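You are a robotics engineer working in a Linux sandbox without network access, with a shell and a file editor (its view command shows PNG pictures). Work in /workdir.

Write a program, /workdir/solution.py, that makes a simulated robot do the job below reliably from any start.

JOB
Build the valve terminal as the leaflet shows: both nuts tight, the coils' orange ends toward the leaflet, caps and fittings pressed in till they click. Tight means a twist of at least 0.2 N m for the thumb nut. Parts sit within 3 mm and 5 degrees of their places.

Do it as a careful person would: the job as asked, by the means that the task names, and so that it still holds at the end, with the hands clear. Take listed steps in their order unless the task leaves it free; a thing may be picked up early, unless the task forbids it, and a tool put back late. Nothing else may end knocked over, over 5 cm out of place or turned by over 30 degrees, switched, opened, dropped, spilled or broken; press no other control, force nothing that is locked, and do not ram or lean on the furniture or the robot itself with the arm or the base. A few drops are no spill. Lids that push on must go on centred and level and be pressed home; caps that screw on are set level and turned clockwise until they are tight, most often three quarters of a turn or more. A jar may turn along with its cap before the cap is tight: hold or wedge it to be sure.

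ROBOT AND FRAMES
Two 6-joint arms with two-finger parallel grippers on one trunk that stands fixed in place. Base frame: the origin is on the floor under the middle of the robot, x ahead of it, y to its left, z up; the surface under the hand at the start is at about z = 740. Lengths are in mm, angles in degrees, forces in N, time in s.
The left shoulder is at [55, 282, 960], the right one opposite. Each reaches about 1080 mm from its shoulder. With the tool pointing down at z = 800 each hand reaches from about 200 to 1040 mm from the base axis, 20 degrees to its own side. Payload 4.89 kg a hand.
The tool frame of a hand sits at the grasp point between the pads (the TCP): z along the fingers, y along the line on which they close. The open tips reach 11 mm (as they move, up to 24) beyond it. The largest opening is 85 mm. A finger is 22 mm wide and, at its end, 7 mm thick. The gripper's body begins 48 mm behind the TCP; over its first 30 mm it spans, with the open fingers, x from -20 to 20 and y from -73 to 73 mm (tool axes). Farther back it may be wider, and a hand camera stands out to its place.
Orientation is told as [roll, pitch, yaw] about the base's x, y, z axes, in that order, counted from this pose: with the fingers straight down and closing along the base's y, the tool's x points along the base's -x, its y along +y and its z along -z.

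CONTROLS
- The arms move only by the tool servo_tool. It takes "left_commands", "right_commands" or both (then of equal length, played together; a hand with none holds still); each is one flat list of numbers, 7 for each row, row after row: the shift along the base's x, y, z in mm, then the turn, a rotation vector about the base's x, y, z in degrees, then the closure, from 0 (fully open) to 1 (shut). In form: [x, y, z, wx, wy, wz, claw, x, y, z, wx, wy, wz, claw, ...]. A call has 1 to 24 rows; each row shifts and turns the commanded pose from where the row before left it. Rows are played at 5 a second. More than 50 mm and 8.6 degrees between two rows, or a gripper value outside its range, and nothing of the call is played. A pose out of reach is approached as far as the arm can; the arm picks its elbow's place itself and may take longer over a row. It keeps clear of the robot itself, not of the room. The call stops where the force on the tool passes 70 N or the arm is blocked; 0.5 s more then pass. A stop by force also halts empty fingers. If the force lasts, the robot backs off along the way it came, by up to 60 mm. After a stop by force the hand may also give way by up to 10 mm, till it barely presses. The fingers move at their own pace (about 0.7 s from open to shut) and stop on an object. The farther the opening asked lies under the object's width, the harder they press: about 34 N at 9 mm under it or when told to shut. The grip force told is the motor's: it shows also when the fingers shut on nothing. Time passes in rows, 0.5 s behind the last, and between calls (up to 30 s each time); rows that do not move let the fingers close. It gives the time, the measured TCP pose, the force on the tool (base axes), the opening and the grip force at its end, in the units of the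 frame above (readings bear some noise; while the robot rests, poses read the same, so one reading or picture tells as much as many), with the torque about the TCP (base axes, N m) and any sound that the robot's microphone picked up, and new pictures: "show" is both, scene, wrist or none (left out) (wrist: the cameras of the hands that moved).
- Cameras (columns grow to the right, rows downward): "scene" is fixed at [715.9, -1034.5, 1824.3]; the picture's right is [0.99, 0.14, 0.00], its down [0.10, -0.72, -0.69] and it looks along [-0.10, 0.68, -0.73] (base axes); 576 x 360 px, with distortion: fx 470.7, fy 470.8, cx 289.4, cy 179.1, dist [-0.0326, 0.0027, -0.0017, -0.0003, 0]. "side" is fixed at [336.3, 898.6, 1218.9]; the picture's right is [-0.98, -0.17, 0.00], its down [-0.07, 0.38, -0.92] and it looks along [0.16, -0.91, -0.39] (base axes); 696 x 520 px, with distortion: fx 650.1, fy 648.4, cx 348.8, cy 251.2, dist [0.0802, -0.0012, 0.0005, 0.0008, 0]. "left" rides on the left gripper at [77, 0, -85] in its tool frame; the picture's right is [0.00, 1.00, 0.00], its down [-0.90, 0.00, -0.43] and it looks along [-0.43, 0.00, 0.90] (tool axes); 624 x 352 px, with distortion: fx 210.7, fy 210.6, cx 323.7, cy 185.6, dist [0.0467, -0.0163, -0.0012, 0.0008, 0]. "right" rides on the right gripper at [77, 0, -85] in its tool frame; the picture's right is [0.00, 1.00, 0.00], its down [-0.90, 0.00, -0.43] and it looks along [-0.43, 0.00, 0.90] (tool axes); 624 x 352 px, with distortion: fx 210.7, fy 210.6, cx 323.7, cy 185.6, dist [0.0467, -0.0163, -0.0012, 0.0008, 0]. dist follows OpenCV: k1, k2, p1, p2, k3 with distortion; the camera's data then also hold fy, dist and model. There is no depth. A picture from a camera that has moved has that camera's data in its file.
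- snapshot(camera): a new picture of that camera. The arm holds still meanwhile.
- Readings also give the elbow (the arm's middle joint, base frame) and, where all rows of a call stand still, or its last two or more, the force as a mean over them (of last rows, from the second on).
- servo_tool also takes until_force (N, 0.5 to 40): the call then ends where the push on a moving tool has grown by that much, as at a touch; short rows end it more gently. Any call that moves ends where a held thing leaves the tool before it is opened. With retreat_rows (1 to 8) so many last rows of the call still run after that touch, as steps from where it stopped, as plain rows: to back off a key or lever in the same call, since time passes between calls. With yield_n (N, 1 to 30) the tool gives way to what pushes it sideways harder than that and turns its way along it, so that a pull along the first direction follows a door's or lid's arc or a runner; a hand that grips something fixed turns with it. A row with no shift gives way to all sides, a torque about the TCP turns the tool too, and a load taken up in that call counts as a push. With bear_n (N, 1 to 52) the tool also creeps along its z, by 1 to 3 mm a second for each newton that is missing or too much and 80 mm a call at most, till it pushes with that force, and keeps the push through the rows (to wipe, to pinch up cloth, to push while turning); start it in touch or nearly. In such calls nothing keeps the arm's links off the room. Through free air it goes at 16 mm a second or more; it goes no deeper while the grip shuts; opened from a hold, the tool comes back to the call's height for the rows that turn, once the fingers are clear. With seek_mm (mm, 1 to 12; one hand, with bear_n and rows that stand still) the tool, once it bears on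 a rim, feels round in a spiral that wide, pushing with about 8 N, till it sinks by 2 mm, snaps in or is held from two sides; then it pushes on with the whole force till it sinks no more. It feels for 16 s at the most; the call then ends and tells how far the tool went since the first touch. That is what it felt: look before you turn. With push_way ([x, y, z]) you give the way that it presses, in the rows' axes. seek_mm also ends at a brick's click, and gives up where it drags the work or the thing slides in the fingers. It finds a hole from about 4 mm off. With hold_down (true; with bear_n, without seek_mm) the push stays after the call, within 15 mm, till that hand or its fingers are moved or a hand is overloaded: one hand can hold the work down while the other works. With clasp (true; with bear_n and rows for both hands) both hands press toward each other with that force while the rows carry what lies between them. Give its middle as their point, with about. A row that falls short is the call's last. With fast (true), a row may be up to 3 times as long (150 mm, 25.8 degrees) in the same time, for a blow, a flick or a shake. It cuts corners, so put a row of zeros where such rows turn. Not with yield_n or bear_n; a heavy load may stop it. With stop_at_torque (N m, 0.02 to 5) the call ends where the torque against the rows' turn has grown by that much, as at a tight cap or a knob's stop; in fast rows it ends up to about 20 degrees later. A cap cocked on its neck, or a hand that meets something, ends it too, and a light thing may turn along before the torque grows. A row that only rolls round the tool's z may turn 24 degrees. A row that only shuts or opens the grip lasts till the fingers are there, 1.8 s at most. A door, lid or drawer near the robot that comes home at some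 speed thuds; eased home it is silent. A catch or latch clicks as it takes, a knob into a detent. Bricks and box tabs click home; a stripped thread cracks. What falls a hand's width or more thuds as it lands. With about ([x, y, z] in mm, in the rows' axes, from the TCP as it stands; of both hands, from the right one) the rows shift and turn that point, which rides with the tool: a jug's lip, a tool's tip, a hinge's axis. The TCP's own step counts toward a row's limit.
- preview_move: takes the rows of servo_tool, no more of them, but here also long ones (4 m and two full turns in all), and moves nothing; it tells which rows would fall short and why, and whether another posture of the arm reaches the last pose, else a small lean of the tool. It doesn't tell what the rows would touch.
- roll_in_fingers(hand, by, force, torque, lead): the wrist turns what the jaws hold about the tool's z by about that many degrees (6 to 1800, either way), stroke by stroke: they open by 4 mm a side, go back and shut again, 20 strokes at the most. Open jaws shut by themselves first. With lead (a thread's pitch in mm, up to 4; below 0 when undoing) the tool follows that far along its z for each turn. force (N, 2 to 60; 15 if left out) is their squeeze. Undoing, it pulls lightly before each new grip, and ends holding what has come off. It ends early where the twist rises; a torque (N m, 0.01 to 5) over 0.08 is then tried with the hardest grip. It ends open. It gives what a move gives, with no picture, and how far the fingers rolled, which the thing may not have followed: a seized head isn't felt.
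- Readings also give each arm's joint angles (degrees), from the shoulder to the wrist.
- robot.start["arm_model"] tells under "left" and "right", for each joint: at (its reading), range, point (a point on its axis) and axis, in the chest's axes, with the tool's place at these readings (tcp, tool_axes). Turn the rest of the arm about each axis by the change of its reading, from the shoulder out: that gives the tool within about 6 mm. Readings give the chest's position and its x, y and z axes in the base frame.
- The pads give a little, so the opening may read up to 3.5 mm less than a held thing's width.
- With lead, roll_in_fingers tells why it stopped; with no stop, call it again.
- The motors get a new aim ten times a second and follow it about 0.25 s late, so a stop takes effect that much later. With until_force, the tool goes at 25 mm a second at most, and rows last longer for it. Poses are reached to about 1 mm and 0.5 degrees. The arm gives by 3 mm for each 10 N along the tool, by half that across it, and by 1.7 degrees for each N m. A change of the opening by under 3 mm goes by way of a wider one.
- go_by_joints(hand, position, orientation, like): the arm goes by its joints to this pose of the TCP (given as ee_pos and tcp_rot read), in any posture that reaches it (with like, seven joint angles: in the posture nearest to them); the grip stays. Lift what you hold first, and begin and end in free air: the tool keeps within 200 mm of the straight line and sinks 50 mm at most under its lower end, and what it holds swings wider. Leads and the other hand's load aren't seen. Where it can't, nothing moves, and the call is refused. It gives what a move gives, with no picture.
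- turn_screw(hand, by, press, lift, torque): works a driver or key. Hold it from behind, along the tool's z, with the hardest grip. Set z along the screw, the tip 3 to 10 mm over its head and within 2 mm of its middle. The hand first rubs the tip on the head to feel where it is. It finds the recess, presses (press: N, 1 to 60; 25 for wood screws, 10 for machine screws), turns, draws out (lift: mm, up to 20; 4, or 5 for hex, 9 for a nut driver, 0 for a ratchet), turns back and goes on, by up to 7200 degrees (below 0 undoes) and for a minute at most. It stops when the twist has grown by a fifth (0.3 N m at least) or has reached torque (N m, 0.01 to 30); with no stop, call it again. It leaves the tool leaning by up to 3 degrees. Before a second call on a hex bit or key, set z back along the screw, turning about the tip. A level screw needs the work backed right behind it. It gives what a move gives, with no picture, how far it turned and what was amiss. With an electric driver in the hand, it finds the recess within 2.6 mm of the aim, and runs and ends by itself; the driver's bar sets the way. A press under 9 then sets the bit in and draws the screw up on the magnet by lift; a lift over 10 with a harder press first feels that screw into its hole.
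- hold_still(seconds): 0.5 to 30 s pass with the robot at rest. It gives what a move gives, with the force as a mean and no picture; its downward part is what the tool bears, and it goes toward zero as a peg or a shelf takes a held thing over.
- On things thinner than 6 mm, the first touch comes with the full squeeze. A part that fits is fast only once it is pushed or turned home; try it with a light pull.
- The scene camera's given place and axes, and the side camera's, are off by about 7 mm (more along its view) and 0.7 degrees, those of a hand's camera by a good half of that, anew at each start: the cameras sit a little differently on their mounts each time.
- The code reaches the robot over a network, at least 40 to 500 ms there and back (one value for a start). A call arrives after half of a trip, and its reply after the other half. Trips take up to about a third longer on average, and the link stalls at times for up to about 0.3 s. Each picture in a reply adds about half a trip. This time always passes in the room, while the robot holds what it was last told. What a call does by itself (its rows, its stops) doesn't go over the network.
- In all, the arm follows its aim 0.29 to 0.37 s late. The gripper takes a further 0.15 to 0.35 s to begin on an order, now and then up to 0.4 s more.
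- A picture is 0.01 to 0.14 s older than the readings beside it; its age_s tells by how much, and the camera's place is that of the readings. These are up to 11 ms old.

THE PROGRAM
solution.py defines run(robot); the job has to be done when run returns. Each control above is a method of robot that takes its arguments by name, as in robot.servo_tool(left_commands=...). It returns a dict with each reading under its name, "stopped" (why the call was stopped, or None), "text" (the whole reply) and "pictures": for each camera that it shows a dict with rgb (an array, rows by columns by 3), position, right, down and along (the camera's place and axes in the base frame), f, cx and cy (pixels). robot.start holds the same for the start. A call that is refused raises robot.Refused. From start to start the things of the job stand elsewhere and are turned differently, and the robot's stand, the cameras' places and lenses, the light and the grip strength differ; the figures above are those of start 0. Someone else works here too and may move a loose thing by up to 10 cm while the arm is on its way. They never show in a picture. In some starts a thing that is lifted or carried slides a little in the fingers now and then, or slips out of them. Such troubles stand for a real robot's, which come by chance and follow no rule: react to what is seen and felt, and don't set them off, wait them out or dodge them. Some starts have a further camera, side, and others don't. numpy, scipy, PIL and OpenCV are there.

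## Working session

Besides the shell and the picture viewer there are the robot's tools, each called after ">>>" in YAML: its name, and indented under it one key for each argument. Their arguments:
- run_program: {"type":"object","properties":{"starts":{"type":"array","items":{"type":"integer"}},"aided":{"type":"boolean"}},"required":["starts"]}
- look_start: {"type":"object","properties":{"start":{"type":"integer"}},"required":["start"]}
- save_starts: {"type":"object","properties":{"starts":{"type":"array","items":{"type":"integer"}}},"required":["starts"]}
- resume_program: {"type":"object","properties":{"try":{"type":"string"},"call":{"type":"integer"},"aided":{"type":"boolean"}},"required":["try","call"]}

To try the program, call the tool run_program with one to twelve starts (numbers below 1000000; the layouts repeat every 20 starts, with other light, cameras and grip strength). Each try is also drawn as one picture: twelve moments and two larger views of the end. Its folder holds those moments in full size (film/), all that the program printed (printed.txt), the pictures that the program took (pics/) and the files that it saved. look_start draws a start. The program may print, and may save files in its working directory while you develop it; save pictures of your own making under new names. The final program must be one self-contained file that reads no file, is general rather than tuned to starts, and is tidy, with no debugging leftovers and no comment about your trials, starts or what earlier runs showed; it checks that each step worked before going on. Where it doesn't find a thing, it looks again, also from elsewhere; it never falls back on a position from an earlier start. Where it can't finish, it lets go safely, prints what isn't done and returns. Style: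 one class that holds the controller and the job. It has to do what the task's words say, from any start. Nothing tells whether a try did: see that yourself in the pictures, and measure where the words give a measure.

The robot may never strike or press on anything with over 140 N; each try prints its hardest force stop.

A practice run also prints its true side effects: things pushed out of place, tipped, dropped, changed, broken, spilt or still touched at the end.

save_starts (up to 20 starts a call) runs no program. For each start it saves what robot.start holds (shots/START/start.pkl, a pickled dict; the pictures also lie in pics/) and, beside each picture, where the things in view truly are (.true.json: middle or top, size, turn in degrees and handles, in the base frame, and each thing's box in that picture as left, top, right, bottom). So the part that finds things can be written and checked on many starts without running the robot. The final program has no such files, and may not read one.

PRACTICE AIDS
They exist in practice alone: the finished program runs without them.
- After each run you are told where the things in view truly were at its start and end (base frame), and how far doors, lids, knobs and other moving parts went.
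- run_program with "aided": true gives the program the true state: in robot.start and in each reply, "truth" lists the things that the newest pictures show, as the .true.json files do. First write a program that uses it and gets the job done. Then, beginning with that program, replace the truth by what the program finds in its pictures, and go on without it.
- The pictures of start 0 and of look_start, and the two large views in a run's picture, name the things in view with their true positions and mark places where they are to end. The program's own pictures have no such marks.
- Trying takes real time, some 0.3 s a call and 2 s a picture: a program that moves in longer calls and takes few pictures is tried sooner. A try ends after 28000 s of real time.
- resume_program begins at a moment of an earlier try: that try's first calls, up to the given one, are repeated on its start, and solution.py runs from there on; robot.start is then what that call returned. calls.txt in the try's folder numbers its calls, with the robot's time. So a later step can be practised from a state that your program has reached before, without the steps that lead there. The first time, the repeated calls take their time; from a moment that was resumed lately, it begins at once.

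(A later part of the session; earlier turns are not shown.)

>>> run_program:
  starts: [1,2,6,7,8,9,11,12,13,17,18,19]
  aided: true

```text
start 1: the program ran to its end; ended at 1262 s after 379 calls; force stops 0; side effects: none; picture: runs/013_start1/film.png
truly, at the start (base frame, mm): blue solenoid valve middle [707.0, 420.0, 772.0], turned 33.0 degrees; solenoid coil middle [446.0, -253.0, 753.0], turned 0.0 degrees; white solenoid valve middle [628.0, 242.0, 776.0], turned -61.0 degrees; solenoid coil middle [564.0, -391.0, 757.0], turned 66.0 degrees; white solenoid valve middle [490.0, 389.0, 772.0], turned 100.0 degrees; solenoid coil middle [629.0, -464.0, 753.0], turned -51.0 degrees; blue solenoid valve middle [840.0, 279.0, 772.0], turned -174.0 degrees; solenoid coil middle [846.0, -341.0, 753.0], turned -4.0 degrees; clamp bar middle [640.0, -64.0, 745.0], turned -88.0 degrees; red coil cap middle [391.0, -28.0, 747.0], turned 90.0 degrees; red coil cap middle [655.0, 105.0, 747.0], turned -3.0 degrees; red coil cap middle [458.0, -117.0, 747.0], turned -152.0 degrees; red coil cap middle [794.0, -304.0, 747.0], turned -94.0 degrees; thumb nut middle [734.0, -55.0, 751.0], turned 126.0 degrees; thumb nut middle [456.0, 38.0, 747.0], turned 138.0 degrees; exhaust silencer middle [708.0, -264.0, 751.0], turned 126.0 degrees
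truly, at the end (base frame, mm): blue solenoid valve middle [542.0, -135.0, 796.0], turned -90.0 degrees; solenoid coil middle [581.0, 16.0, 805.0], turned -90.0 degrees; white solenoid valve middle [542.0, -35.0, 796.0], turned -90.0 degrees; solenoid coil middle [580.0, -136.0, 805.0], turned -91.0 degrees; white solenoid valve middle [542.0, -85.0, 796.0], turned -90.0 degrees; solenoid coil middle [580.0, -35.0, 805.0], turned -89.0 degrees; blue solenoid valve middle [542.0, 15.0, 796.0], turned -90.0 degrees; solenoid coil middle [580.0, -84.0, 805.0], turned -90.0 degrees; clamp bar middle [536.0, -60.0, 797.0], turned -90.0 degrees; red coil cap middle [574.0, 15.0, 825.0], turned 84.0 degrees; red coil cap middle [574.0, -136.0, 825.0], turned 30.0 degrees; red coil cap middle [574.0, -35.0, 825.0], turned -126.0 degrees; red coil cap middle [574.0, -84.0, 825.0], turned -86.0 degrees; thumb nut middle [536.0, -176.0, 810.0], turned 103.0 degrees; thumb nut middle [535.0, 56.0, 810.0], turned 115.0 degrees; exhaust silencer middle [524.0, 96.0, 775.0], turned -13.0 degrees
The valve terminal is built.

start 2: the program ran to its end; ended at 1621 s after 477 calls; force stops 0; side effects: none; picture: runs/013_start2/film.png
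truly, at the start (base frame, mm): blue solenoid valve middle [689.0, 324.0, 772.0], turned 83.0 degrees; solenoid coil middle [624.0, -365.0, 755.0], turned 24.0 degrees; white solenoid valve middle [717.0, 32.0, 772.0], turned -126.0 degrees; solenoid coil middle [518.0, -507.0, 753.0], turned 54.0 degrees; white solenoid valve middle [798.0, 178.0, 776.0], turned -90.0 degrees; solenoid coil middle [421.0, -317.0, 753.0], turned 79.0 degrees; blue solenoid valve middle [689.0, 110.0, 776.0], turned -88.0 degrees; solenoid coil middle [538.0, -605.0, 753.0], turned -82.0 degrees; clamp bar middle [712.0, -194.0, 745.0], turned 90.0 degrees; red coil cap middle [927.0, 99.0, 747.0], turned -132.0 degrees; red coil cap middle [846.0, -23.0, 751.0], turned -73.0 degrees; red coil cap middle [547.0, -58.0, 747.0], turned 96.0 degrees; red coil cap middle [554.0, -322.0, 747.0], turned -135.0 degrees; thumb nut middle [956.0, -441.0, 747.0], turned -157.0 degrees; thumb nut middle [839.0, -189.0, 751.0], turned -93.0 degrees; exhaust silencer middle [697.0, -357.0, 765.0], turned -38.0 degrees
truly, at the end (base frame, mm): blue solenoid valve middle [642.0, -235.0, 796.0], turned -89.0 degrees; solenoid coil middle [680.0, -234.0, 805.0], turned -90.0 degrees; white solenoid valve middle [642.0, -185.0, 796.0], turned -90.0 degrees; solenoid coil middle [680.0, -186.0, 805.0], turned -90.0 degrees; white solenoid valve middle [642.0, -135.0, 796.0], turned -90.0 degrees; solenoid coil middle [680.0, -134.0, 805.0], turned -90.0 degrees; blue solenoid valve middle [642.0, -85.0, 796.0], turned -89.0 degrees; solenoid coil middle [680.0, -84.0, 805.0], turned -90.0 degrees; clamp bar middle [635.0, -160.0, 797.0], turned 90.0 degrees; red coil cap middle [674.0, -234.0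, 825.0], turned -153.0 degrees; red coil cap middle [674.0, -186.0, 825.0], turned 1.0 degrees; red coil cap middle [674.0, -134.0, 825.0], turned 141.0 degrees; red coil cap middle [674.0, -84.0, 825.0], turned -129.0 degrees; thumb nut middle [636.0, -276.0, 810.0], turned 156.0 degrees; thumb nut middle [635.0, -44.0, 810.0], turned -88.0 degrees; exhaust silencer middle [624.0, -4.0, 775.0], turned 57.0 degrees
Trouble: the cap could not be taken.
The valve terminal is built.

start 6: the program ran to its end; ended at 1334 s after 418 calls; force stops 0; side effects: none; picture: runs/013_start6/film.png
truly, at the start (base frame, mm): blue solenoid valve middle [929.0, 257.0, 772.0], turned 110.0 degrees; solenoid coil middle [433.0, -355.0, 753.0], turned -102.0 degrees; white solenoid valve middle [497.0, 304.0, 776.0], turned -123.0 degrees; solenoid coil middle [631.0, -266.0, 753.0], turned -149.0 degrees; white solenoid valve middle [631.0, 296.0, 776.0], turned -123.0 degrees; solenoid coil middle [500.0, -444.0, 753.0], turned -130.0 degrees; blue solenoid valve middle [595.0, 240.0, 776.0], turned -123.0 degrees; solenoid coil middle [588.0, -333.0, 757.0], turned -40.0 degrees; clamp bar middle [684.0, -22.0, 745.0], turned -90.0 degrees; red coil cap middle [731.0, 116.0, 751.0], turned 52.0 degrees; red coil cap middle [523.0, -147.0, 747.0], turned 165.0 degrees; red coil cap middle [733.0, 70.0, 751.0], turned 52.0 degrees; red coil cap middle [408.0, -152.0, 747.0], turned -50.0 degrees; thumb nut middle [675.0, -216.0, 747.0], turned 91.0 degrees; thumb nut middle [738.0, -256.0, 747.0], turned 79.0 degrees; exhaust silencer middle [944.0, -331.0, 765.0], turned 134.0 degrees
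truly, at the end (base frame, mm): blue solenoid valve middle [592.0, -135.0, 796.0], turned -89.0 degrees; solenoid coil middle [630.0, 16.0, 805.0], turned -89.0 degrees; white solenoid valve middle [591.0, -35.0, 796.0], turned -91.0 degrees; solenoid coil middle [630.0, -134.0, 805.0], turned -89.0 degrees; white solenoid valve middle [592.0, -85.0, 796.0], turned -90.0 degrees; solenoid coil middle [630.0, -36.0, 805.0], turned -91.0 degrees; blue solenoid valve middle [592.0, 15.0, 796.0], turned -90.0 degrees; solenoid coil middle [630.0, -84.0, 805.0], turned -90.0 degrees; clamp bar middle [585.0, -60.0, 797.0], turned -90.0 degrees; red coil cap middle [624.0, -134.0, 825.0], turned 64.0 degrees; red coil cap middle [623.0, -35.0, 825.0], turned -174.0 degrees; red coil cap middle [624.0, -85.0, 825.0], turned 108.0 degrees; red coil cap middle [624.0, 16.0, 825.0], turned 0.0 degrees; thumb nut middle [585.0, 56.0, 810.0], turned 106.0 degrees; thumb nut middle [585.0, -176.0, 810.0], turned -26.0 degrees; exhaust silencer middle [574.0, 96.0, 775.0], turned 16.0 degrees
Trouble: the bar could not be reached: the fingers met something.
The valve terminal is built.

start 7: the program ran to its end; ended at 6983 s after 1440 calls; force stops 0; side effects: none; picture: runs/013_start7/film.png
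truly, at the start (base frame, mm): blue solenoid valve middle [614.0, 525.0, 772.0], turned 146.0 degrees; solenoid coil middle [401.0, -95.0, 753.0], turned -61.0 degrees; white solenoid valve middle [575.0, 357.0, 776.0], turned 23.0 degrees; solenoid coil middle [613.0, -176.0, 753.0], turned 99.0 degrees; white solenoid valve middle [809.0, 471.0, 772.0], turned 159.0 degrees; solenoid coil middle [507.0, -169.0, 753.0], turned -162.0 degrees; blue solenoid valve middle [670.0, 353.0, 776.0], turned 68.0 degrees; solenoid coil middle [727.0, -370.0, 753.0], turned 94.0 degrees; clamp bar middle [685.0, 39.0, 745.0], turned -87.0 degrees; red coil cap middle [794.0, 297.0, 747.0], turned -119.0 degrees; red coil cap middle [747.0, -36.0, 751.0], turned 156.0 degrees; red coil cap middle [525.0, 75.0, 747.0], turned 30.0 degrees; red coil cap middle [746.0, 12.0, 751.0], turned -173.0 degrees; thumb nut middle [477.0, 112.0, 747.0], turned 113.0 degrees; thumb nut middle [520.0, 25.0, 747.0], turned 95.0 degrees; exhaust silencer middle [889.0, -180.0, 765.0], turned -163.0 degrees
truly, at the end (base frame, mm): blue solenoid valve middle [592.0, 115.0, 796.0], turned -89.0 degrees; solenoid coil middle [631.0, 64.0, 805.0], turned -90.0 degrees; white solenoid valve middle [592.0, 65.0, 796.0], turned -90.0 degrees; solenoid coil middle [630.0, 15.0, 805.0], turned -90.0 degrees; white solenoid valve middle [592.0, 15.0, 796.0], turned -89.0 degrees; solenoid coil middle [631.0, 116.0, 805.0], turned -90.0 degrees; blue solenoid valve middle [592.0, -35.0, 796.0], turned -90.0 degrees; solenoid coil middle [760.0, -432.0, 757.0], turned -91.0 degrees; clamp bar middle [585.0, 40.0, 797.0], turned -90.0 degrees; red coil cap middle [794.0, 297.0, 747.0], turned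 -119.0 degrees; red coil cap middle [747.0, -36.0, 751.0], turned 156.0 degrees; red coil cap middle [525.0, 75.0, 747.0], turned 30.0 degrees; red coil cap middle [746.0, 12.0, 751.0], turned -173.0 degrees; thumb nut middle [586.0, 156.0, 810.0], turned 85.0 degrees; thumb nut middle [586.0, -76.0, 810.0], turned 40.0 degrees; exhaust silencer middle [889.0, -180.0, 765.0], turned -163.0 degrees
Trouble: the coil slipped out of the fingers.
Trouble: no coil is to be seen.
Trouble: no coil is to be seen.
Trouble: no coil is to be seen.
Trouble: no coil is to be seen.
Trouble: the coil is not where it was.
Trouble: the coil is not where it was.
Trouble: no coil is to be seen.
Trouble: no coil is to be seen.
Trouble: no coil is to be seen.
Trouble: no coil is to be seen.
Trouble: no coil is to be seen.
Trouble: no coil is to be seen.
Trouble: the coil is not where it was.
Trouble: no coil is to be seen.
Trouble: no coil is to be seen.
Giving up: no coil is to be seen.
Not done: coil, cap, cap, cap, cap, silencer, silencer, gauge, green fitting.

start 8: the program ran to its end; ended at 1611 s after 449 calls; force stops 0; side effects: none; picture: runs/013_start8/film.png
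truly, at the start (base frame, mm): blue solenoid valve middle [593.0, 201.0, 776.0], turned -89.0 degrees; solenoid coil middle [651.0, -437.0, 757.0], turned 97.0 degrees; white solenoid valve middle [668.0, 138.0, 776.0], turned -76.0 degrees; solenoid coil middle [377.0, -249.0, 753.0], turned -173.0 degrees; white solenoid valve middle [504.0, 220.0, 772.0], turned 1.0 degrees; solenoid coil middle [854.0, -358.0, 753.0], turned -128.0 degrees; blue solenoid valve middle [689.0, 339.0, 772.0], turned 86.0 degrees; solenoid coil middle [597.0, -516.0, 753.0], turned 135.0 degrees; clamp bar middle [688.0, -94.0, 745.0], turned -90.0 degrees; red coil cap middle [792.0, 14.0, 751.0], turned -45.0 degrees; red coil cap middle [793.0, -97.0, 751.0], turned 75.0 degrees; red coil cap middle [499.0, -8.0, 747.0], turned 154.0 degrees; red coil cap middle [407.0, -169.0, 747.0], turned -22.0 degrees; thumb nut middle [520.0, -200.0, 747.0], turned -131.0 degrees; thumb nut middle [474.0, -133.0, 747.0], turned 47.0 degrees; exhaust silencer middle [654.0, -274.0, 765.0], turned 109.0 degrees
truly, at the end (base frame, mm): blue solenoid valve middle [592.0, -35.0, 796.0], turned -90.0 degrees; solenoid coil middle [631.0, -185.0, 805.0], turned -90.0 degrees; white solenoid valve middle [592.0, -85.0, 796.0], turned -90.0 degrees; solenoid coil middle [630.0, -35.0, 805.0], turned -91.0 degrees; white solenoid valve middle [592.0, -134.0, 796.0], turned -89.0 degrees; solenoid coil middle [630.0, -134.0, 805.0], turned -89.0 degrees; blue solenoid valve middle [593.0, -185.0, 796.0], turned -90.0 degrees; solenoid coil middle [631.0, -84.0, 805.0], turned -90.0 degrees; clamp bar middle [585.0, -110.0, 797.0], turned -90.0 degrees; red coil cap middle [625.0, -185.0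, 825.0], turned -21.0 degrees; red coil cap middle [624.0, -134.0, 825.0], turned 87.0 degrees; red coil cap middle [624.0, -84.0, 825.0], turned 142.0 degrees; red coil cap middle [624.0, -35.0, 825.0], turned -17.0 degrees; thumb nut middle [586.0, -226.0, 810.0], turned -171.0 degrees; thumb nut middle [585.0, 6.0, 810.0], turned 27.0 degrees; exhaust silencer middle [574.0, 46.0, 775.0], turned -168.0 degrees
Trouble: the nut slipped out of the fingers.
Trouble: the nut slipped out of the fingers.
The valve terminal is built.

start 9: the program ran to its end; ended at 1601 s after 393 calls; force stops 0; side effects: none; picture: runs/013_start9/film.png
truly, at the start (base frame, mm): blue solenoid valve middle [975.0, 106.0, 772.0], turned -178.0 degrees; solenoid coil middle [569.0, -580.0, 753.0], turned 49.0 degrees; white solenoid valve middle [686.0, 167.0, 776.0], turned 141.0 degrees; solenoid coil middle [496.0, -133.0, 753.0], turned 177.0 degrees; white solenoid valve middle [733.0, 315.0, 772.0], turned -76.0 degrees; solenoid coil middle [677.0, -474.0, 757.0], turned 79.0 degrees; blue solenoid valve middle [832.0, 138.0, 776.0], turned -22.0 degrees; solenoid coil middle [733.0, -478.0, 757.0], turned -73.0 degrees; clamp bar middle [739.0, -117.0, 745.0], turned 93.0 degrees; red coil cap middle [561.0, -21.0, 747.0], turned -158.0 degrees; red coil cap middle [793.0, -100.0, 751.0], turned 21.0 degrees; red coil cap middle [557.0, -69.0, 747.0], turned 54.0 degrees; red coil cap middle [551.0, -149.0, 747.0], turned -131.0 degrees; thumb nut middle [934.0, -478.0, 747.0], turned -96.0 degrees; thumb nut middle [955.0, -583.0, 747.0], turned -180.0 degrees; exhaust silencer middle [762.0, -573.0, 765.0], turned -130.0 degrees
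truly, at the end (base frame, mm): blue solenoid valve middle [642.0, -235.0, 796.0], turned -90.0 degrees; solenoid coil middle [680.0, -236.0, 805.0], turned -90.0 degrees; white solenoid valve middle [642.0, -184.0, 796.0], turned -90.0 degrees; solenoid coil middle [680.0, -135.0, 805.0], turned -89.0 degrees; white solenoid valve middle [642.0, -135.0, 796.0], turned -89.0 degrees; solenoid coil middle [680.0, -185.0, 805.0], turned -89.0 degrees; blue solenoid valve middle [642.0, -84.0, 796.0], turned -90.0 degrees; solenoid coil middle [680.0, -84.0, 805.0], turned -90.0 degrees; clamp bar middle [635.0, -160.0, 797.0], turned 90.0 degrees; red coil cap middle [674.0, -134.0, 825.0], turned -178.0 degrees; red coil cap middle [674.0, -235.0, 825.0], turned 21.0 degrees; red coil cap middle [674.0, -184.0, 825.0], turned 54.0 degrees; red coil cap middle [674.0, -84.0, 825.0], turned -73.0 degrees; thumb nut middle [636.0, -44.0, 810.0], turned -67.0 degrees; thumb nut middle [636.0, -276.0, 810.0], turned 167.0 degrees; exhaust silencer middle [672.0, -4.0, 775.0], turned -71.0 degrees
Trouble: the coil could not be taken.
The valve terminal is built.

start 11: the program ran to its end; ended at 7190 s after 1473 calls; force stops 0; side effects: none; picture: runs/013_start11/film.png
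truly, at the start (base frame, mm): blue solenoid valve middle [711.0, 448.0, 772.0], turned -92.0 degrees; solenoid coil middle [664.0, -296.0, 757.0], turned 100.0 degrees; white solenoid valve middle [661.0, 320.0, 776.0], turned 94.0 degrees; solenoid coil middle [486.0, -71.0, 753.0], turned -25.0 degrees; white solenoid valve middle [859.0, 375.0, 772.0], turned 85.0 degrees; solenoid coil middle [730.0, -180.0, 753.0], turned 101.0 degrees; blue solenoid valve middle [784.0, 249.0, 776.0], turned -90.0 degrees; solenoid coil middle [482.0, -293.0, 753.0], turned 81.0 degrees; clamp bar middle [739.0, -10.0, 745.0], turned -90.0 degrees; red coil cap middle [957.0, 280.0, 747.0], turned -82.0 degrees; red coil cap middle [471.0, 2.0, 747.0], turned -13.0 degrees; red coil cap middle [931.0, 325.0, 747.0], turned -69.0 degrees; red coil cap middle [708.0, 49.0, 747.0], turned 88.0 degrees; thumb nut middle [864.0, -32.0, 752.0], turned -177.0 degrees; thumb nut middle [831.0, 146.0, 751.0], turned 131.0 degrees; exhaust silencer middle [891.0, -311.0, 765.0], turned -4.0 degrees
truly, at the end (base frame, mm): blue solenoid valve middle [643.0, 65.0, 796.0], turned -89.0 degrees; solenoid coil middle [666.0, -296.0, 757.0], turned 100.0 degrees; white solenoid valve middle [643.0, 15.0, 796.0], turned -89.0 degrees; solenoid coil middle [470.0, -78.0, 753.0], turned -5.0 degrees; white solenoid valve middle [642.0, -35.0, 796.0], turned -90.0 degrees; solenoid coil middle [724.0, -180.0, 753.0], turned 88.0 degrees; blue solenoid valve middle [642.0, -85.0, 796.0], turned -89.0 degrees; solenoid coil middle [482.0, -293.0, 753.0], turned 81.0 degrees; clamp bar middle [635.0, -9.0, 797.0], turned -90.0 degrees; red coil cap middle [957.0, 280.0, 747.0], turned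 -82.0 degrees; red coil cap middle [451.0, -5.0, 747.0], turned -14.0 degrees; red coil cap middle [931.0, 325.0, 747.0], turned -69.0 degrees; red coil cap middle [708.0, 49.0, 747.0], turned 88.0 degrees; thumb nut middle [589.0, -130.0, 765.0], turned -176.0 degrees; thumb nut middle [635.0, 106.0, 810.0], turned 92.0 degrees; exhaust silencer middle [891.0, -311.0, 765.0], turned -4.0 degrees
Trouble: the nut is not on its seat.
Trouble: the nut could not be reached: the fingers met something.
Trouble: the nut is not where it was.
Trouble: no nut is to be seen.
Trouble: the nut slipped out of the fingers.
Trouble: the nut does not get tight.
Trouble: the nut does not go onto its seat.
Trouble: the nut is not where it was.
Trouble: the nut is not on its seat.
Trouble: the nut is not on its seat.
Trouble: the nut is not on its seat.
Trouble: the nut is not on its seat.
Trouble: the nut is not on its seat.
Trouble: the nut is not where it was.
Trouble: the nut slipped out of the fingers.
Trouble: the nut is not on its seat.
Giving up: the nut is not on its seat.
Not done: nut, coil, coil, coil, coil, cap, cap, cap, cap, silencer, silencer, gauge, green fitting.

start 12: the program ran to its end; ended at 1337 s after 397 calls; force stops 0; side effects: none; picture: runs/013_start12/film.png
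truly, at the start (base frame, mm): blue solenoid valve middle [544.0, 382.0, 772.0], turned -81.0 degrees; solenoid coil middle [408.0, -214.0, 753.0], turned 91.0 degrees; white solenoid valve middle [708.0, 222.0, 776.0], turned -98.0 degrees; solenoid coil middle [527.0, -36.0, 753.0], turned -99.0 degrees; white solenoid valve middle [905.0, 328.0, 772.0], turned -159.0 degrees; solenoid coil middle [908.0, -357.0, 753.0], turned 90.0 degrees; blue solenoid valve middle [643.0, 384.0, 772.0], turned 149.0 degrees; solenoid coil middle [492.0, -295.0, 753.0], turned 21.0 degrees; clamp bar middle [686.0, -93.0, 745.0], turned -88.0 degrees; red coil cap middle [742.0, -78.0, 751.0], turned 28.0 degrees; red coil cap middle [776.0, -163.0, 751.0], turned -78.0 degrees; red coil cap middle [502.0, 138.0, 747.0], turned -18.0 degrees; red coil cap middle [840.0, -310.0, 747.0], turned -178.0 degrees; thumb nut middle [661.0, 93.0, 747.0], turned -32.0 degrees; thumb nut middle [523.0, -125.0, 747.0], turned 107.0 degrees; exhaust silencer middle [525.0, -245.0, 748.0], turned 69.0 degrees
truly, at the end (base frame, mm): blue solenoid valve middle [592.0, 15.0, 796.0], turned -90.0 degrees; solenoid coil middle [630.0, -84.0, 805.0], turned -89.0 degrees; white solenoid valve middle [592.0, -35.0, 796.0], turned -90.0 degrees; solenoid coil middle [631.0, 15.0, 805.0], turned -90.0 degrees; white solenoid valve middle [592.0, -85.0, 796.0], turned -89.0 degrees; solenoid coil middle [630.0, -134.0, 805.0], turned -90.0 degrees; blue solenoid valve middle [592.0, -135.0, 796.0], turned -90.0 degrees; solenoid coil middle [631.0, -34.0, 805.0], turned -88.0 degrees; clamp bar middle [585.0, -60.0, 797.0], turned -90.0 degrees; red coil cap middle [624.0, -84.0, 825.0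], turned 137.0 degrees; red coil cap middle [624.0, -35.0, 825.0], turned -55.0 degrees; red coil cap middle [624.0, 15.0, 825.0], turned -32.0 degrees; red coil cap middle [624.0, -135.0, 825.0], turned -144.0 degrees; thumb nut middle [585.0, -176.0, 810.0], turned -49.0 degrees; thumb nut middle [586.0, 56.0, 810.0], turned 94.0 degrees; exhaust silencer middle [574.0, 96.0, 775.0], turned 100.0 degrees
The valve terminal is built.

start 13: the program ran to its end; ended at 1385 s after 404 calls; force stops 0; side effects: none; picture: runs/013_start13/film.png
truly, at the start (base frame, mm): blue solenoid valve middle [692.0, 239.0, 776.0], turned -42.0 degrees; solenoid coil middle [543.0, -144.0, 753.0], turned 108.0 degrees; white solenoid valve middle [791.0, 388.0, 772.0], turned 3.0 degrees; solenoid coil middle [692.0, -467.0, 753.0], turned 78.0 degrees; white solenoid valve middle [964.0, 231.0, 772.0], turned 63.0 degrees; solenoid coil middle [482.0, -283.0, 753.0], turned -99.0 degrees; blue solenoid valve middle [623.0, 399.0, 772.0], turned -18.0 degrees; solenoid coil middle [554.0, -69.0, 753.0], turned 155.0 degrees; clamp bar middle [738.0, -65.0, 745.0], turned -89.0 degrees; red coil cap middle [895.0, 172.0, 747.0], turned -6.0 degrees; red coil cap middle [723.0, 138.0, 747.0], turned -12.0 degrees; red coil cap middle [729.0, -234.0, 747.0], turned -30.0 degrees; red coil cap middle [829.0, 68.0, 751.0], turned 26.0 degrees; thumb nut middle [495.0, -36.0, 747.0], turned 98.0 degrees; thumb nut middle [928.0, -355.0, 747.0], turned -133.0 degrees; exhaust silencer middle [707.0, -139.0, 765.0], turned -169.0 degrees
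truly, at the end (base frame, mm): blue solenoid valve middle [642.0, -135.0, 796.0], turned -90.0 degrees; solenoid coil middle [680.0, -85.0, 805.0], turned -90.0 degrees; white solenoid valve middle [642.0, -35.0, 796.0], turned -90.0 degrees; solenoid coil middle [680.0, -135.0, 805.0], turned -90.0 degrees; white solenoid valve middle [642.0, -85.0, 796.0], turned -89.0 degrees; solenoid coil middle [681.0, 15.0, 805.0], turned -89.0 degrees; blue solenoid valve middle [642.0, 15.0, 796.0], turned -89.0 degrees; solenoid coil middle [680.0, -35.0, 805.0], turned -90.0 degrees; clamp bar middle [635.0, -61.0, 797.0], turned -90.0 degrees; red coil cap middle [674.0, -135.0, 825.0], turned -58.0 degrees; red coil cap middle [674.0, -85.0, 825.0], turned 27.0 degrees; red coil cap middle [674.0, 16.0, 825.0], turned 38.0 degrees; red coil cap middle [674.0, -35.0, 825.0], turned 7.0 degrees; thumb nut middle [635.0, 56.0, 810.0], turned 76.0 degrees; thumb nut middle [635.0, -176.0, 810.0], turned -143.0 degrees; exhaust silencer middle [624.0, 96.0, 775.0], turned -95.0 degrees
The valve terminal is built.

start 17: the program ran to its end; ended at 2279 s after 580 calls; force stops 0; side effects: none; picture: runs/013_start17/film.png
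truly, at the start (base frame, mm): blue solenoid valve middle [728.0, 321.0, 772.0], turned 110.0 degrees; solenoid coil middle [408.0, -378.0, 753.0], turned -17.0 degrees; white solenoid valve middle [458.0, -11.0, 772.0], turned -121.0 degrees; solenoid coil middle [500.0, -254.0, 753.0], turned -18.0 degrees; white solenoid valve middle [589.0, 191.0, 776.0], turned -46.0 degrees; solenoid coil middle [664.0, -473.0, 757.0], turned -91.0 degrees; blue solenoid valve middle [706.0, 150.0, 776.0], turned -94.0 degrees; solenoid coil middle [487.0, -92.0, 753.0], turned -11.0 degrees; clamp bar middle [675.0, -89.0, 745.0], turned -87.0 degrees; red coil cap middle [511.0, 307.0, 747.0], turned -142.0 degrees; red coil cap middle [834.0, 138.0, 747.0], turned -156.0 degrees; red coil cap middle [537.0, 4.0, 747.0], turned 150.0 degrees; red coil cap middle [688.0, -268.0, 747.0], turned 153.0 degrees; thumb nut middle [732.0, -84.0, 752.0], turned 166.0 degrees; thumb nut middle [788.0, -308.0, 747.0], turned 93.0 degrees; exhaust silencer middle [929.0, -381.0, 765.0], turned -170.0 degrees
truly, at the end (base frame, mm): blue solenoid valve middle [592.0, -185.0, 796.0], turned -90.0 degrees; solenoid coil middle [631.0, -135.0, 805.0], turned -91.0 degrees; white solenoid valve middle [592.0, -85.0, 796.0], turned -90.0 degrees; solenoid coil middle [631.0, -36.0, 805.0], turned -90.0 degrees; white solenoid valve middle [592.0, -135.0, 796.0], turned -90.0 degrees; solenoid coil middle [630.0, -185.0, 805.0], turned -91.0 degrees; blue solenoid valve middle [592.0, -35.0, 796.0], turned -90.0 degrees; solenoid coil middle [631.0, -86.0, 805.0], turned -90.0 degrees; clamp bar middle [585.0, -110.0, 797.0], turned -90.0 degrees; red coil cap middle [624.0, -86.0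, 825.0], turned 91.0 degrees; red coil cap middle [624.0, -135.0, 825.0], turned -172.0 degrees; red coil cap middle [624.0, -185.0, 825.0], turned 153.0 degrees; red coil cap middle [624.0, -35.0, 825.0], turned -179.0 degrees; thumb nut middle [585.0, 6.0, 810.0], turned 150.0 degrees; thumb nut middle [585.0, -226.0, 810.0], turned 144.0 degrees; exhaust silencer middle [574.0, 46.0, 775.0], turned -90.0 degrees
Trouble: the white valve slipped out of the fingers.
Trouble: the nut is not where it was.
Trouble: the bar slipped out of the fingers.
The valve terminal is built.

start 18: the program ran to its end; ended at 2040 s after 579 calls; force stops 0; side effects: none; picture: runs/013_start18/film.png
truly, at the start (base frame, mm): blue solenoid valve middle [391.0, 338.0, 772.0], turned -150.0 degrees; solenoid coil middle [412.0, 61.0, 753.0], turned -19.0 degrees; white solenoid valve middle [582.0, 312.0, 776.0], turned -90.0 degrees; solenoid coil middle [638.0, -114.0, 753.0], turned 98.0 degrees; white solenoid valve middle [794.0, 475.0, 772.0], turned -93.0 degrees; solenoid coil middle [374.0, -244.0, 753.0], turned -175.0 degrees; blue solenoid valve middle [604.0, 373.0, 776.0], turned -112.0 degrees; solenoid coil middle [373.0, -170.0, 753.0], turned 36.0 degrees; clamp bar middle [631.0, 61.0, 745.0], turned -96.0 degrees; red coil cap middle [438.0, 141.0, 747.0], turned -152.0 degrees; red coil cap middle [490.0, 47.0, 747.0], turned -20.0 degrees; red coil cap middle [393.0, 141.0, 747.0], turned -95.0 degrees; red coil cap middle [718.0, 139.0, 751.0], turned -111.0 degrees; thumb nut middle [713.0, 238.0, 749.0], turned 71.0 degrees; thumb nut middle [615.0, -372.0, 747.0], turned 175.0 degrees; exhaust silencer middle [434.0, -134.0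, 765.0], turned -148.0 degrees
truly, at the end (base frame, mm): blue solenoid valve middle [542.0, 115.0, 796.0], turned -90.0 degrees; solenoid coil middle [581.0, 65.0, 805.0], turned -89.0 degrees; white solenoid valve middle [543.0, 65.0, 796.0], turned -90.0 degrees; solenoid coil middle [580.0, -35.0, 805.0], turned -90.0 degrees; white solenoid valve middle [542.0, 15.0, 796.0], turned -90.0 degrees; solenoid coil middle [580.0, 116.0, 805.0], turned -90.0 degrees; blue solenoid valve middle [542.0, -35.0, 796.0], turned -90.0 degrees; solenoid coil middle [581.0, 15.0, 805.0], turned -92.0 degrees; clamp bar middle [536.0, 39.0, 797.0], turned -90.0 degrees; red coil cap middle [575.0, 65.0, 825.0], turned -163.0 degrees; red coil cap middle [574.0, -35.0, 825.0], turned -110.0 degrees; red coil cap middle [574.0, 116.0, 825.0], turned -86.0 degrees; red coil cap middle [574.0, 14.0, 825.0], turned -132.0 degrees; thumb nut middle [536.0, -76.0, 810.0], turned 100.0 degrees; thumb nut middle [535.0, 156.0, 810.0], turned 18.0 degrees; exhaust silencer middle [572.0, 196.0, 775.0], turned -67.0 degrees
Trouble: the blue valve slipped out of the fingers.
Trouble: the nut slipped out of the fingers.
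Trouble: the silencer is not on its seat.
The valve terminal is built.

start 19: the program ran to its end; ended at 4733 s after 956 calls; force stops 0; side effects: none; picture: runs/013_start19/film.png
truly, at the start (base frame, mm): blue solenoid valve middle [662.0, 331.0, 772.0], turned 88.0 degrees; solenoid coil middle [453.0, -209.0, 753.0], turned 66.0 degrees; white solenoid valve middle [629.0, 159.0, 776.0], turned -91.0 degrees; solenoid coil middle [429.0, -456.0, 753.0], turned 30.0 degrees; white solenoid valve middle [656.0, 229.0, 776.0], turned -70.0 degrees; solenoid coil middle [677.0, -429.0, 757.0], turned -104.0 degrees; blue solenoid valve middle [806.0, 324.0, 772.0], turned 54.0 degrees; solenoid coil middle [493.0, -398.0, 753.0], turned -103.0 degrees; clamp bar middle [676.0, -119.0, 745.0], turned -88.0 degrees; red coil cap middle [493.0, 53.0, 747.0], turned 22.0 degrees; red coil cap middle [650.0, -303.0, 747.0], turned 123.0 degrees; red coil cap middle [457.0, -107.0, 747.0], turned -51.0 degrees; red coil cap middle [773.0, -44.0, 751.0], turned -156.0 degrees; thumb nut middle [797.0, -303.0, 749.0], turned 120.0 degrees; thumb nut middle [779.0, -183.0, 751.0], turned -152.0 degrees; exhaust silencer middle [866.0, -402.0, 765.0], turned -40.0 degrees
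truly, at the end (base frame, mm): blue solenoid valve middle [592.0, -185.0, 796.0], turned -90.0 degrees; solenoid coil middle [453.0, -209.0, 753.0], turned 66.0 degrees; white solenoid valve middle [592.0, -85.0, 796.0], turned -90.0 degrees; solenoid coil middle [429.0, -456.0, 753.0], turned 30.0 degrees; white solenoid valve middle [592.0, -135.0, 796.0], turned -90.0 degrees; solenoid coil middle [677.0, -429.0, 757.0], turned -104.0 degrees; blue solenoid valve middle [592.0, -35.0, 796.0], turned -90.0 degrees; solenoid coil middle [493.0, -398.0, 753.0], turned -103.0 degrees; clamp bar middle [586.0, -109.0, 797.0], turned -90.0 degrees; red coil cap middle [493.0, 53.0, 747.0], turned 22.0 degrees; red coil cap middle [650.0, -303.0, 747.0], turned 123.0 degrees; red coil cap middle [457.0, -107.0, 747.0], turned -51.0 degrees; red coil cap middle [773.0, -44.0, 751.0], turned -156.0 degrees; thumb nut middle [797.0, -303.0, 749.0], turned 120.0 degrees; thumb nut middle [586.0, 6.0, 810.0], turned -158.0 degrees; exhaust silencer middle [866.0, -402.0, 765.0], turned -40.0 degrees
Trouble: the nut does not get tight.
Trouble: the nut does not get tight.
Trouble: the nut slipped out of the fingers.
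Trouble: the nut slipped out of the fingers.
Trouble: the nut is not where it was.
Trouble: the nut slipped out of the fingers.
Trouble: the nut slipped out of the fingers.
Trouble: the nut slipped out of the fingers.
Trouble: the nut slipped out of the fingers.
Trouble: the nut slipped out of the fingers.
Trouble: the nut slipped out of the fingers.
Trouble: the nut slipped out of the fingers.
Trouble: the nut slipped out of the fingers.
Trouble: the nut slipped out of the fingers.
Trouble: the nut slipped out of the fingers.
Trouble: the nut slipped out of the fingers.
Giving up: the nut slipped out of the fingers.
Not done: nut, nut, coil, coil, coil, coil, cap, cap, cap, cap, silencer, silencer, gauge, green fitting.
```

```bash
cd /workdir && ls && wc -l src/* && cat dev/lg.sh
```

```text
dev
pics
runs
shots
solution.py
src
src_v1
start0
tmp
  133 src/a_geom.py
  229 src/b_models.py
  155 src/c_see.py
  152 src/d_ctrl.py
  206 src/e_find.py
  120 src/f_plan.py
  119 src/g_job.py
  350 src/h_hand.py
 1464 total
# compact log: dev/lg.sh DIR [pattern]
grep -v '^    #' $1/log.txt | sed -e 's/array(//g; s/])/]/g; s/  */ /g; s/, /,/g; s/\[ /[/g; s/ \]/]/g; s/ ,/,/g; s/-0\.\([],]\)/0\1/g; s/\.\([],]\)/\1/g' | grep -E "${2:-.}" | cut -c1-${3:-220}
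```

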